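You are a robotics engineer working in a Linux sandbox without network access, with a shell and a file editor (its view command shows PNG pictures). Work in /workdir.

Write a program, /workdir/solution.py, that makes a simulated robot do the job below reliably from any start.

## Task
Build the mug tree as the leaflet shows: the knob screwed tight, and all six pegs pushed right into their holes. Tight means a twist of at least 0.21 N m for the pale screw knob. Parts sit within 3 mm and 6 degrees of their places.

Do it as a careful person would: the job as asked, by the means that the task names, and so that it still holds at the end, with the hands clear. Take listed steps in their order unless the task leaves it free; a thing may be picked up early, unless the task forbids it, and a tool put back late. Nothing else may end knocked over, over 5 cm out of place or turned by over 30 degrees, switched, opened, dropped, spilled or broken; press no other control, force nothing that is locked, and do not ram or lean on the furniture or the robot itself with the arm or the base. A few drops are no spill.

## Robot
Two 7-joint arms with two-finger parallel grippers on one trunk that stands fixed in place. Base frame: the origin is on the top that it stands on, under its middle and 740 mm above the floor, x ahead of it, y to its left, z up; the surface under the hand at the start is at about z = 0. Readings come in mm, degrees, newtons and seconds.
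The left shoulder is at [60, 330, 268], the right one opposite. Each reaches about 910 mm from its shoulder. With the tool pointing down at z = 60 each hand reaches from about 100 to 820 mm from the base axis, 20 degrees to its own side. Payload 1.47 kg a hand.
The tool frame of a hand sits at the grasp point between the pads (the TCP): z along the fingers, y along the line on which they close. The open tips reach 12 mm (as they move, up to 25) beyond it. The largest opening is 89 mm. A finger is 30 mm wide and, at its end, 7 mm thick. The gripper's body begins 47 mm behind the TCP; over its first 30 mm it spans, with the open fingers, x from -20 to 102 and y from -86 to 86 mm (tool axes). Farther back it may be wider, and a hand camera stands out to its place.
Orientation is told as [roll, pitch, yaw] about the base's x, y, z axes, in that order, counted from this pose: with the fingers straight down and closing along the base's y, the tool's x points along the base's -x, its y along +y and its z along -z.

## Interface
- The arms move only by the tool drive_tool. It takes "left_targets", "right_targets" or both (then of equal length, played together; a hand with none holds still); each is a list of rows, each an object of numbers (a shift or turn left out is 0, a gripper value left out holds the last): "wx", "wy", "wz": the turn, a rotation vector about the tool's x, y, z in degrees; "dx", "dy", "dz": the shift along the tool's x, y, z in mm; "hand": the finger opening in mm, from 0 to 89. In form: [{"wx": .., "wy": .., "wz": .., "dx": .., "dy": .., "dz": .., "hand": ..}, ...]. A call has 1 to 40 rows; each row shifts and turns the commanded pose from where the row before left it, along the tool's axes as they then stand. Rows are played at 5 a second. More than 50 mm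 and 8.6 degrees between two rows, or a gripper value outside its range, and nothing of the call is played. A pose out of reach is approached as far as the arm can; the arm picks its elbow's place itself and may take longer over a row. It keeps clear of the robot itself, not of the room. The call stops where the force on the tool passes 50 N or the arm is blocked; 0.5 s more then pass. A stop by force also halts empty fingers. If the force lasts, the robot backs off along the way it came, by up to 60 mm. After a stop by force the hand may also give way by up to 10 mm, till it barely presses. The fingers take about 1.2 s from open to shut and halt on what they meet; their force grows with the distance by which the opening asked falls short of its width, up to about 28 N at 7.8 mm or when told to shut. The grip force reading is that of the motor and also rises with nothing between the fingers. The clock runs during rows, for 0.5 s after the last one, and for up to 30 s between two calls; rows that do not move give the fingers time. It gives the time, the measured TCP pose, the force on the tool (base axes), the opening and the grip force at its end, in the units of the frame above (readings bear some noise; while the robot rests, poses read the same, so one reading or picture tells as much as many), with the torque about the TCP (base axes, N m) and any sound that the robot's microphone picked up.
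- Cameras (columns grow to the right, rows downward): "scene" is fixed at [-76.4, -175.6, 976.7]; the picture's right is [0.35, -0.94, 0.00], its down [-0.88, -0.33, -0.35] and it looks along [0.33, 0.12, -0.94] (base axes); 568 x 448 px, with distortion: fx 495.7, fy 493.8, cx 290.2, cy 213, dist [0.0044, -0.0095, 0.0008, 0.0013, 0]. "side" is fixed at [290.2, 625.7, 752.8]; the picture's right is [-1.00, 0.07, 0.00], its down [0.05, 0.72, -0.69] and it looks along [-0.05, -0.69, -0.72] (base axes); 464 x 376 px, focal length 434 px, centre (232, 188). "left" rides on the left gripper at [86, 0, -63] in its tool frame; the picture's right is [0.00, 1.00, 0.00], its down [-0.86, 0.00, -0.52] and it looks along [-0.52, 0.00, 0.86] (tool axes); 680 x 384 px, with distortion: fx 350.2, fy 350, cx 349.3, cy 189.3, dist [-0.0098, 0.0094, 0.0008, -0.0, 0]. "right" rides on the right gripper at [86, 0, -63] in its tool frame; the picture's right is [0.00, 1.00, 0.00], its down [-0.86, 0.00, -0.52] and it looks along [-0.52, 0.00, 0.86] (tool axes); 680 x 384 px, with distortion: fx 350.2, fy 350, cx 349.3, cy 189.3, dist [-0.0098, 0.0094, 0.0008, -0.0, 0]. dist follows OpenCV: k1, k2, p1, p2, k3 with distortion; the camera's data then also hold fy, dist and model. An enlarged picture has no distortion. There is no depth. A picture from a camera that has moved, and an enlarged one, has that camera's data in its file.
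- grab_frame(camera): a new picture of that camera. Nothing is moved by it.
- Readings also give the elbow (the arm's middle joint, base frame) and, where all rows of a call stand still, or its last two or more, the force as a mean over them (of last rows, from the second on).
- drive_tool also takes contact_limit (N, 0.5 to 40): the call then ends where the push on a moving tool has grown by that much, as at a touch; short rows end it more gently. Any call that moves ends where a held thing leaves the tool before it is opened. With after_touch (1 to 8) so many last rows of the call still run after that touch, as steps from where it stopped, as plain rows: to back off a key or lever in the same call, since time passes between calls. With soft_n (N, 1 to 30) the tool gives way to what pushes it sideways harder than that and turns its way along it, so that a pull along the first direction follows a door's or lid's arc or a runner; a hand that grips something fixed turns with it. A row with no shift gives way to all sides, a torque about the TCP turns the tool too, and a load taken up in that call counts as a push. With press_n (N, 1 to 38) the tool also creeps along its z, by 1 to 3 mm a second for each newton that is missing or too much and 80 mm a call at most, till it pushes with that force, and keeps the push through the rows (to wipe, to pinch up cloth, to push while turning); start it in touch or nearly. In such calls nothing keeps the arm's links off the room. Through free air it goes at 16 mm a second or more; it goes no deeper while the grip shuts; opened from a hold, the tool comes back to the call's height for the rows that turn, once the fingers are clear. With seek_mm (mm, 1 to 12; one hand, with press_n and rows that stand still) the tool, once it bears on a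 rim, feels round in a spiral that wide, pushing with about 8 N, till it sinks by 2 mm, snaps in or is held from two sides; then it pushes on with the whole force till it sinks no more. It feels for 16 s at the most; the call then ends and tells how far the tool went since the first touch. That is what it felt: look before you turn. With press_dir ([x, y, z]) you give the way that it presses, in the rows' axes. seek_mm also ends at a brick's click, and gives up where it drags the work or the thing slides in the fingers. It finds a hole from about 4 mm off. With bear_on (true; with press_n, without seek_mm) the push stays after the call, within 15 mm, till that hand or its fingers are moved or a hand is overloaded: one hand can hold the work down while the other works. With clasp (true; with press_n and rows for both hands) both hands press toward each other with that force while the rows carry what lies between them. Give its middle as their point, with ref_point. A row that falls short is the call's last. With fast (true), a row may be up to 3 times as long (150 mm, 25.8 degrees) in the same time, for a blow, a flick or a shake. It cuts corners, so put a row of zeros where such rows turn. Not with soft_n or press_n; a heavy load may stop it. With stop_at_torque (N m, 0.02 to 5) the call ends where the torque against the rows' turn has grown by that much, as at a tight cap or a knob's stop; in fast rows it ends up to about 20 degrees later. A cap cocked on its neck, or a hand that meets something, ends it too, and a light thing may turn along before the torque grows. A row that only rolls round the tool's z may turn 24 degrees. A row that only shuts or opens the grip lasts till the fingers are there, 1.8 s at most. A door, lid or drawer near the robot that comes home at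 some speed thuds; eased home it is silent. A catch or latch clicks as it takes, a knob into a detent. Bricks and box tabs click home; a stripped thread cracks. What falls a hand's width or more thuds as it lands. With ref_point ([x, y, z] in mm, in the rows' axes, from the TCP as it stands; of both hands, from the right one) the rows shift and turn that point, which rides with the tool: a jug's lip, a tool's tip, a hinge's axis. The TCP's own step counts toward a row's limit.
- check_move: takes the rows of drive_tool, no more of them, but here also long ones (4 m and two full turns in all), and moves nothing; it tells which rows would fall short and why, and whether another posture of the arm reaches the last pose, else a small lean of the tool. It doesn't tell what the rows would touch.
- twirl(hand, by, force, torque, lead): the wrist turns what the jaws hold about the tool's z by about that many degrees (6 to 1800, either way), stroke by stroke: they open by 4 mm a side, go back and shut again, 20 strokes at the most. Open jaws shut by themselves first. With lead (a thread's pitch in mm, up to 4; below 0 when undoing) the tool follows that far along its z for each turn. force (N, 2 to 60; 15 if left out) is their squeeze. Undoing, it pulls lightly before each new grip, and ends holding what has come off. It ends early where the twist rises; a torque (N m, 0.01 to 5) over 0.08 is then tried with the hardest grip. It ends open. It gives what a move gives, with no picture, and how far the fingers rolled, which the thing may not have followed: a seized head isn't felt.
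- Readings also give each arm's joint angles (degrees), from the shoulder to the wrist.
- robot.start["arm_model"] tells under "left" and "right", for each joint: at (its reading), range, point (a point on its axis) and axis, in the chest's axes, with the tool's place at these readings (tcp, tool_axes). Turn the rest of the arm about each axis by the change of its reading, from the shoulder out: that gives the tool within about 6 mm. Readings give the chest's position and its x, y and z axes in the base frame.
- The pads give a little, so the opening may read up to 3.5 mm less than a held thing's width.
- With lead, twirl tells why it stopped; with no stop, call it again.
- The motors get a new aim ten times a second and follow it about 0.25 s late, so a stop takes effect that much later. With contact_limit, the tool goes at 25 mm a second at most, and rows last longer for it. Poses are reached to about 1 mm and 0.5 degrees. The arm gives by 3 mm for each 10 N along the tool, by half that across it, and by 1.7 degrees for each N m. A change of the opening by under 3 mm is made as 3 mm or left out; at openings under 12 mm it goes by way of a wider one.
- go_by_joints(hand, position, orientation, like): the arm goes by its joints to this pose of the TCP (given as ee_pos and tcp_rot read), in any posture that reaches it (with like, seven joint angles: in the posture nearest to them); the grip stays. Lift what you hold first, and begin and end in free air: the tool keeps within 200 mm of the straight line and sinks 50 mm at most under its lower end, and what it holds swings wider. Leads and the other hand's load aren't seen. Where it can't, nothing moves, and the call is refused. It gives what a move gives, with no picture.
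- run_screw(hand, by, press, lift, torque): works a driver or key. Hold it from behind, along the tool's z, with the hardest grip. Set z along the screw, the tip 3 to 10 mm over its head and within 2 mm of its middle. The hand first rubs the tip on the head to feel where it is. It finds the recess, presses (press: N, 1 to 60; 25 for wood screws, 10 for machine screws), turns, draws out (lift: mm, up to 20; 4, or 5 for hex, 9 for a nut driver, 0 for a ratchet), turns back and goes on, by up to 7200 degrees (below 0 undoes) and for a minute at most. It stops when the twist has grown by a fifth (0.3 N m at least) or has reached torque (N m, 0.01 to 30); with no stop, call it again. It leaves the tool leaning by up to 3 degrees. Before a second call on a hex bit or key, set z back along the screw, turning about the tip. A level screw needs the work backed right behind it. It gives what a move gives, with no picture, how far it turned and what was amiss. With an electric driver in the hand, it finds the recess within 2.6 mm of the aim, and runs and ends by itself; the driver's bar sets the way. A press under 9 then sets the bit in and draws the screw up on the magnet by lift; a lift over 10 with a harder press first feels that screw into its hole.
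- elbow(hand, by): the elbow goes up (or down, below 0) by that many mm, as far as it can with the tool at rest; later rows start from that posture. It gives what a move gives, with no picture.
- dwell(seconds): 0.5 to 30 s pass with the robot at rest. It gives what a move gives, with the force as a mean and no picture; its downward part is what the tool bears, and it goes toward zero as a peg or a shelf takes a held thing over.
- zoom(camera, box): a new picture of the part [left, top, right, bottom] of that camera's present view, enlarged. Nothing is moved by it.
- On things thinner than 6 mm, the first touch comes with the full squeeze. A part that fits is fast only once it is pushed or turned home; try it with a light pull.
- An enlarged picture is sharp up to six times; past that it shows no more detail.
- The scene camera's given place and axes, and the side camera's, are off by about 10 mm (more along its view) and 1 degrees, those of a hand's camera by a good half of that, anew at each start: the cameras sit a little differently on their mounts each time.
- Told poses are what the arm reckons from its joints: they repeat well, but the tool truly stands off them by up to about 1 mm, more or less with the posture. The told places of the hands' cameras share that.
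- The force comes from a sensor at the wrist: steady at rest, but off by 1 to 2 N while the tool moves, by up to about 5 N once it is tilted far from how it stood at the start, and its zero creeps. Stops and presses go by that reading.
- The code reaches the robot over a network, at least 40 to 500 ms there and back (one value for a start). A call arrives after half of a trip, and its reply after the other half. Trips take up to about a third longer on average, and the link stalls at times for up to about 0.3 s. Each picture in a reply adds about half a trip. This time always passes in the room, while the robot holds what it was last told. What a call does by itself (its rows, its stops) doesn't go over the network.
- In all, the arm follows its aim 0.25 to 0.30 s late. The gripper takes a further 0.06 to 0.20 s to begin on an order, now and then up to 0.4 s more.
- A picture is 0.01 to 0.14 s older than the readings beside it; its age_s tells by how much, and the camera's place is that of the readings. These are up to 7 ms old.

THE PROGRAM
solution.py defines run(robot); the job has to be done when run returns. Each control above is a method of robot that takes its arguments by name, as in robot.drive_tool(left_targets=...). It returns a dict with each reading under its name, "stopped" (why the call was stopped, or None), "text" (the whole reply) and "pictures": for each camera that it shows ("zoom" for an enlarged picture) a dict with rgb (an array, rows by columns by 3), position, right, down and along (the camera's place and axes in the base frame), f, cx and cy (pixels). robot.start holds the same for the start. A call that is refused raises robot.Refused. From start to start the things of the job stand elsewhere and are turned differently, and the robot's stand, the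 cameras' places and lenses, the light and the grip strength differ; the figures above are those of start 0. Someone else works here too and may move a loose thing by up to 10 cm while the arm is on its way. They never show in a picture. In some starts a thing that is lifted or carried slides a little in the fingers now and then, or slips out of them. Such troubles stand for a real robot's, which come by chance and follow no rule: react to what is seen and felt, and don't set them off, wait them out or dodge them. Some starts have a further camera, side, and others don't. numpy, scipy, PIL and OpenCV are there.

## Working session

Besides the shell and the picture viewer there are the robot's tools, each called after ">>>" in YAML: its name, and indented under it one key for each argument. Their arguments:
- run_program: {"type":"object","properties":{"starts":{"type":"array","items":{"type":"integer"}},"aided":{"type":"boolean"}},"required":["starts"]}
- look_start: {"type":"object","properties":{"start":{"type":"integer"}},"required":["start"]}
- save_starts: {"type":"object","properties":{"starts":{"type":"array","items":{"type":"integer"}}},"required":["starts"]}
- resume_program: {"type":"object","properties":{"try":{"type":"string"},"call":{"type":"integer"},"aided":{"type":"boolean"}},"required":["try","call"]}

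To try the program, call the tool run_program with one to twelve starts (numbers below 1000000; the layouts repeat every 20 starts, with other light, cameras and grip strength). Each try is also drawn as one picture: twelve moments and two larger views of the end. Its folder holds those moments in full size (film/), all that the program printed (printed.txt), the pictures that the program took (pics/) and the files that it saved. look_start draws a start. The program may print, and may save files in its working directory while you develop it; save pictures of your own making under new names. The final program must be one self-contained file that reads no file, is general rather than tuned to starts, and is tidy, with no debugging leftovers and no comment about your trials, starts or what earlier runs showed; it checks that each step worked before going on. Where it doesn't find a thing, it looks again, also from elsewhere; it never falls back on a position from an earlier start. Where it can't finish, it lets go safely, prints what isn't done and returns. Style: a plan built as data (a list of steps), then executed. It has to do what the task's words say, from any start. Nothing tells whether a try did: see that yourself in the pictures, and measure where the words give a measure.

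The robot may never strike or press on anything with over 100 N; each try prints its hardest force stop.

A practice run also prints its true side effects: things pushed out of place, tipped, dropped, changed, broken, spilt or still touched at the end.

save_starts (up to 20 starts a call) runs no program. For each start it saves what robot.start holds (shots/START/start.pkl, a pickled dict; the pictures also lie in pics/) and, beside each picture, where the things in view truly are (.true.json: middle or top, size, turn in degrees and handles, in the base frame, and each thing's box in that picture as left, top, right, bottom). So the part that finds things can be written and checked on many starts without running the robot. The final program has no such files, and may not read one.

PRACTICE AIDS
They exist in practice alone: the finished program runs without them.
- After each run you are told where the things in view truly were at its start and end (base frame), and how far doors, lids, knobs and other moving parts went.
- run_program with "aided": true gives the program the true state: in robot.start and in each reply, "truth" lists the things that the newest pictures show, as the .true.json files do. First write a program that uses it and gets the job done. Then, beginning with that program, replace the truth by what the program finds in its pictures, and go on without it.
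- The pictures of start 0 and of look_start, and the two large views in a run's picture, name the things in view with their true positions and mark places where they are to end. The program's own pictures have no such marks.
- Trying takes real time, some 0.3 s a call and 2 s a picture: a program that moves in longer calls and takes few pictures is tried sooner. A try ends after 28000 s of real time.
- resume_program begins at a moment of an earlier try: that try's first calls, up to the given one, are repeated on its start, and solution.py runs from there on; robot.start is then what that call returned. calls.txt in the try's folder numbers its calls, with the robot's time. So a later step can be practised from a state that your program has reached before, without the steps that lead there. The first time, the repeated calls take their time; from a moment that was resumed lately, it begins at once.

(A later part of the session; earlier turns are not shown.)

```bash
cd /workdir && cat > /tmp/chk.py <<'EOF'
import numpy as np
# start: foot start, foot end, lower hub (x,y,yaw), upper hub, pegs
D={
221:((354,-30),(357,-31),(357,-31,128),(357,-31,-52),[(406,-25,143),(376,14,245),(387,-70,246),(338,-77,143),(327,8,143),(308,-38,245)]),
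222:((176,29),(180,24),(179,24,24),(179,24,-36),[(175,-25,143),(134,4,245),(219,-5,246),(139,53,143),(224,45,143),(185,73,245)]),
224:((228,128),(238,132),(238,132,95),(238,132,35),[(233,181,143),(279,160,245),(283,111,143),(242,82,245),(193,153,245),(198,103,143)]),
226:((363,-111),(359,-112),(359,-112,84),(359,-112,24),[(404,-92,245),(319,-84,245),(354,-162,245),(314,-132,143),(399,-142,143),(364,-63,143)]),
229:((205,-25),(211,-30),(211,-29,-119),(211,-30,-59),[(187,-73,143),(161,-30,245),(236,-72,245),(185,13,143),(260,-29,143),(235,13,245)]),
230:((355,28),(360,28),(360,28,118),(360,28,57),[(382,-16,245),(338,72,143),(410,25,143),(311,31,245),(387,69,245),(334,-14,143)]),
232:((201,0),(207,-1),(207,0,-90),(207,0,-150),[(164,-25,245),(250,-25,246),(207,-50,143),(207,49,245),(250,24,143),(164,24,143)]),
235:((357,9),(360,4),(360,4,-151),(360,4,-92),[(317,-20,143),(318,30,245),(358,-45,246),(361,54,143),(402,-21,144),(404,27,246)]),
228:((383,57),(391,57),(391,57,-28),(391,57,31),[(349,31,143),(433,83,245),(392,7,245),(390,106,143),(434,33,143),(348,80,245)]),
251:((194,76),(194,72),(194,72,105),(194,71,165),[(159,37,143),(229,107,245),(207,24,245),(181,119,143),(242,59,143),(146,84,245)]),
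225:((291,52),(299,52),(298,52,-27),(298,52,34),[(257,25,143),(254,74,245),(302,3,245),(296,101,143),(342,29,143),(339,80,245)]),
227:((334,281),(342,280),(342,279,-68),(342,279,-128),[(310,241,245),(323,325,245),(360,233,143),(390,272,245),(372,318,143),(293,286,144)])}
for k,(a,b,lo,up,P) in D.items():
    rs=[];es=[]
    for x,y,z in P:
        h=lo if z<200 else up
        rs.append(np.hypot(x-h[0],y-h[1])); es.append((np.degrees(np.arctan2(y-h[1],x-h[0]))-h[2]+60)%120-60)
    print(k,'foot moved %.0f'%np.hypot(*np.subtract(a,b)),'stagger',(up[2]-lo[2])%120,'peg r %.1f-%.1f'%(min(rs),max(rs)),'bearing err %.1f'%np.abs(es).max(),'lower',sum(z<200 for *_,z in P))
EOF
python3 /tmp/chk.py; md5sum solution.py runs/030_start227/solution.py
```

```text
221 foot moved 3 stagger 60 peg r 48.8-49.8 bearing err 1.0 lower 3
222 foot moved 6 stagger 60 peg r 49.2-49.7 bearing err 1.3 lower 3
224 foot moved 11 stagger 60 peg r 49.3-50.2 bearing err 0.9 lower 3
226 foot moved 4 stagger 60 peg r 48.8-50.2 bearing err 1.0 lower 3
229 foot moved 8 stagger 60 peg r 48.9-50.1 bearing err 1.0 lower 3
230 foot moved 5 stagger 59 peg r 49.1-50.1 bearing err 1.4 lower 3
232 foot moved 6 stagger 60 peg r 49.0-50.0 bearing err 0.8 lower 3
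235 foot moved 6 stagger 59 peg r 48.9-50.0 bearing err 0.4 lower 3
228 foot moved 8 stagger 59 peg r 48.8-50.0 bearing err 1.2 lower 3
251 foot moved 4 stagger 60 peg r 48.8-50.2 bearing err 0.8 lower 3
225 foot moved 8 stagger 61 peg r 49.0-49.6 bearing err 0.7 lower 3
227 foot moved 8 stagger 60 peg r 48.5-49.8 bearing err 2.1 lower 3
283bf81421034500e4c2b013a2ed6afe  solution.py
283bf81421034500e4c2b013a2ed6afe  runs/030_start227/solution.py
```

View /workdir/runs/030_start251/film.png

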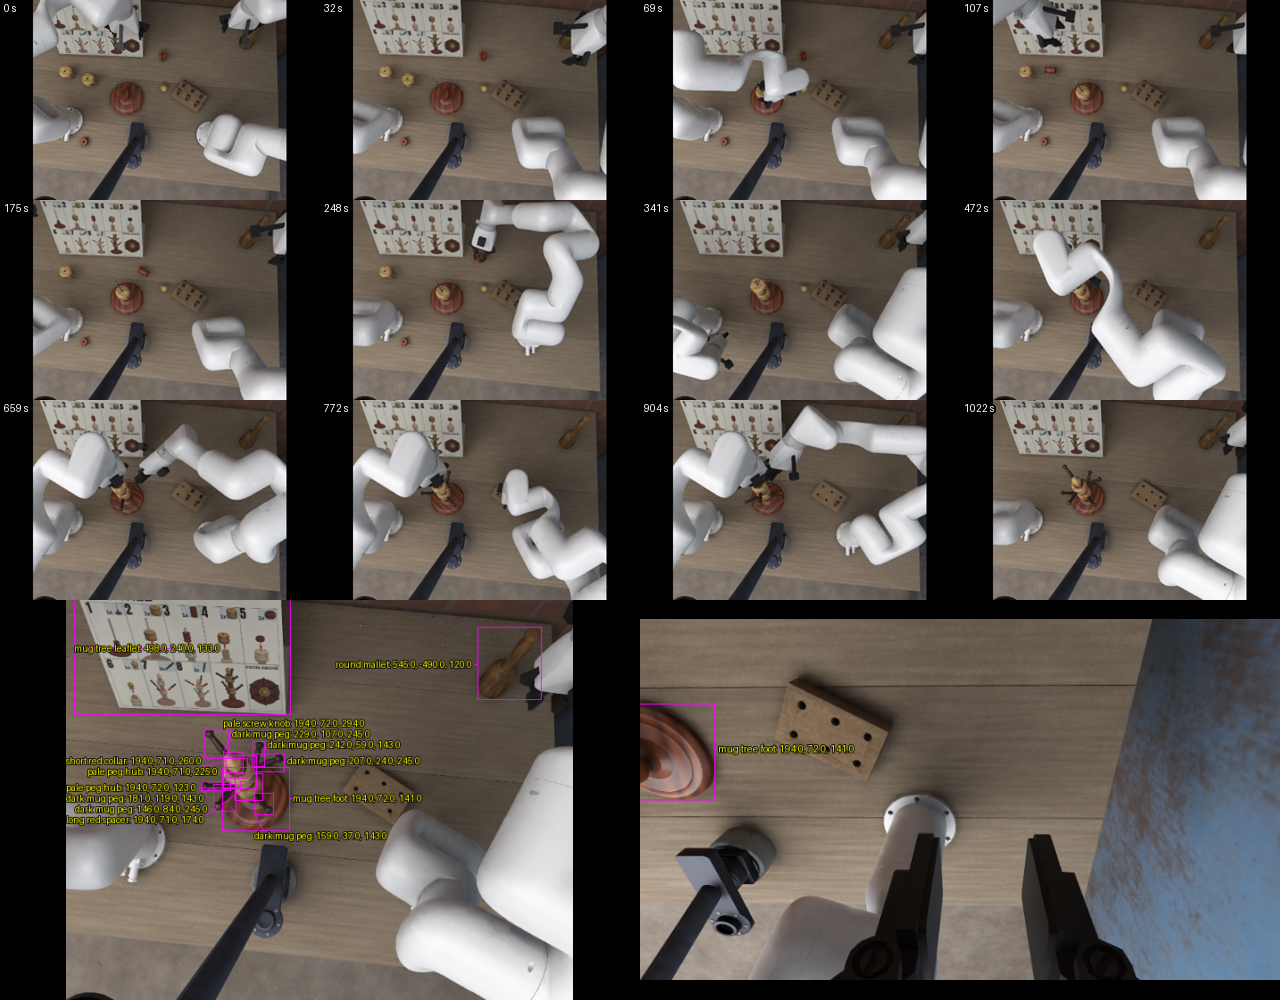

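View /workdir/runs/030_start235/film.png

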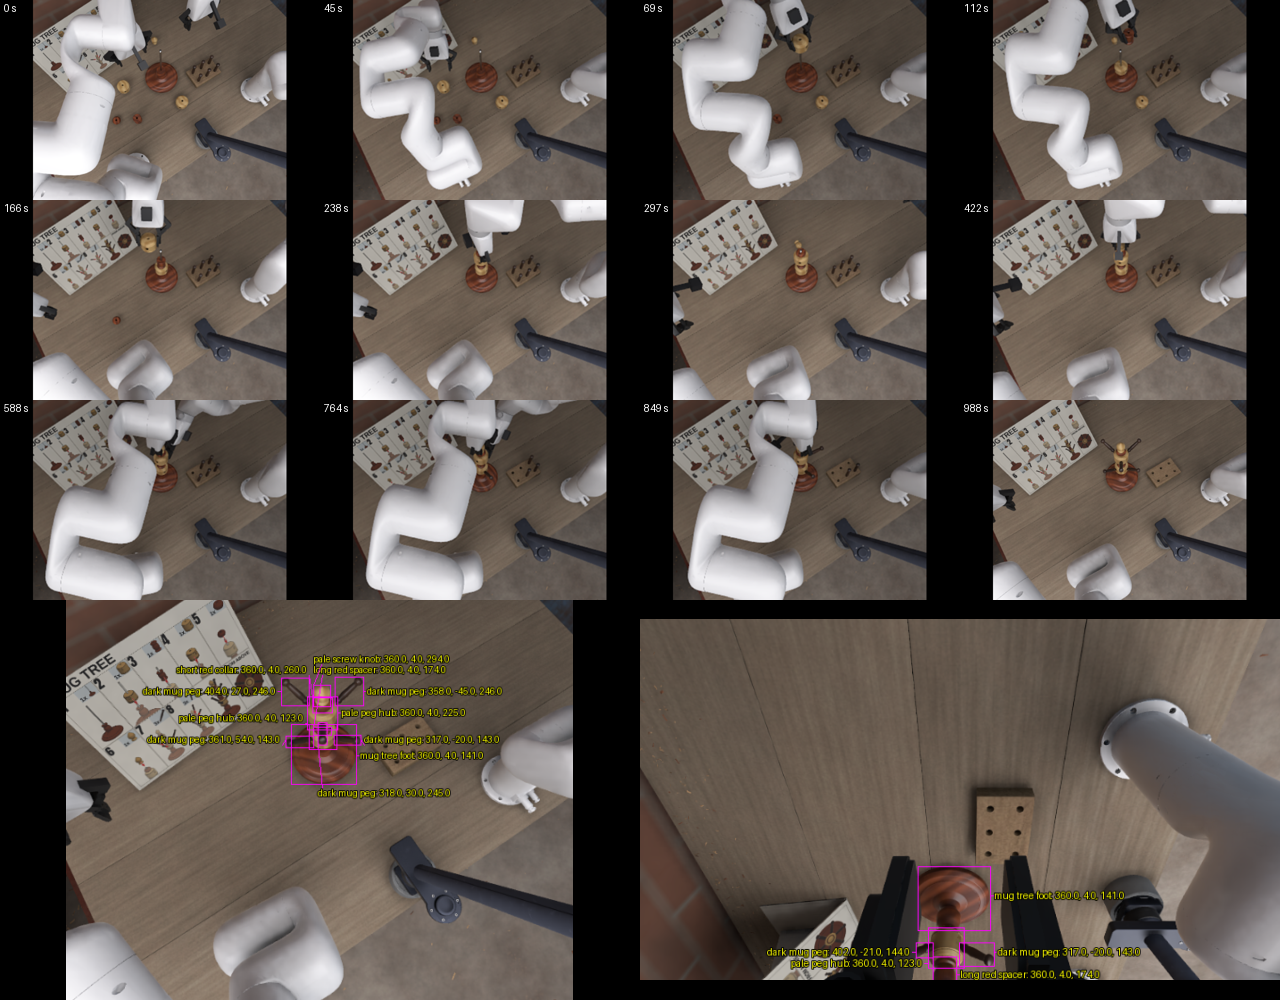

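View /workdir/runs/030_start229/film.png

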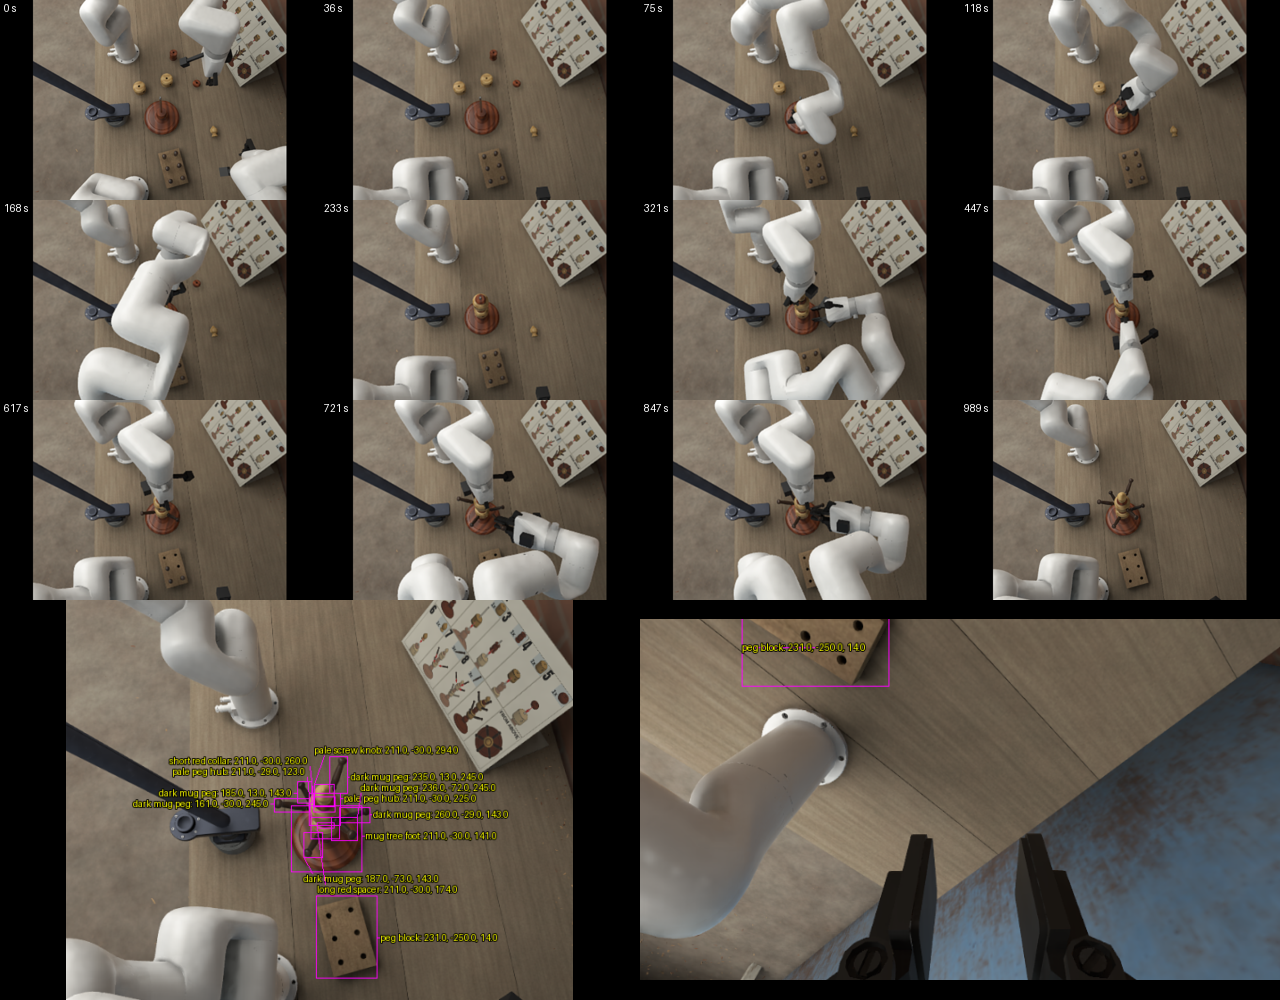

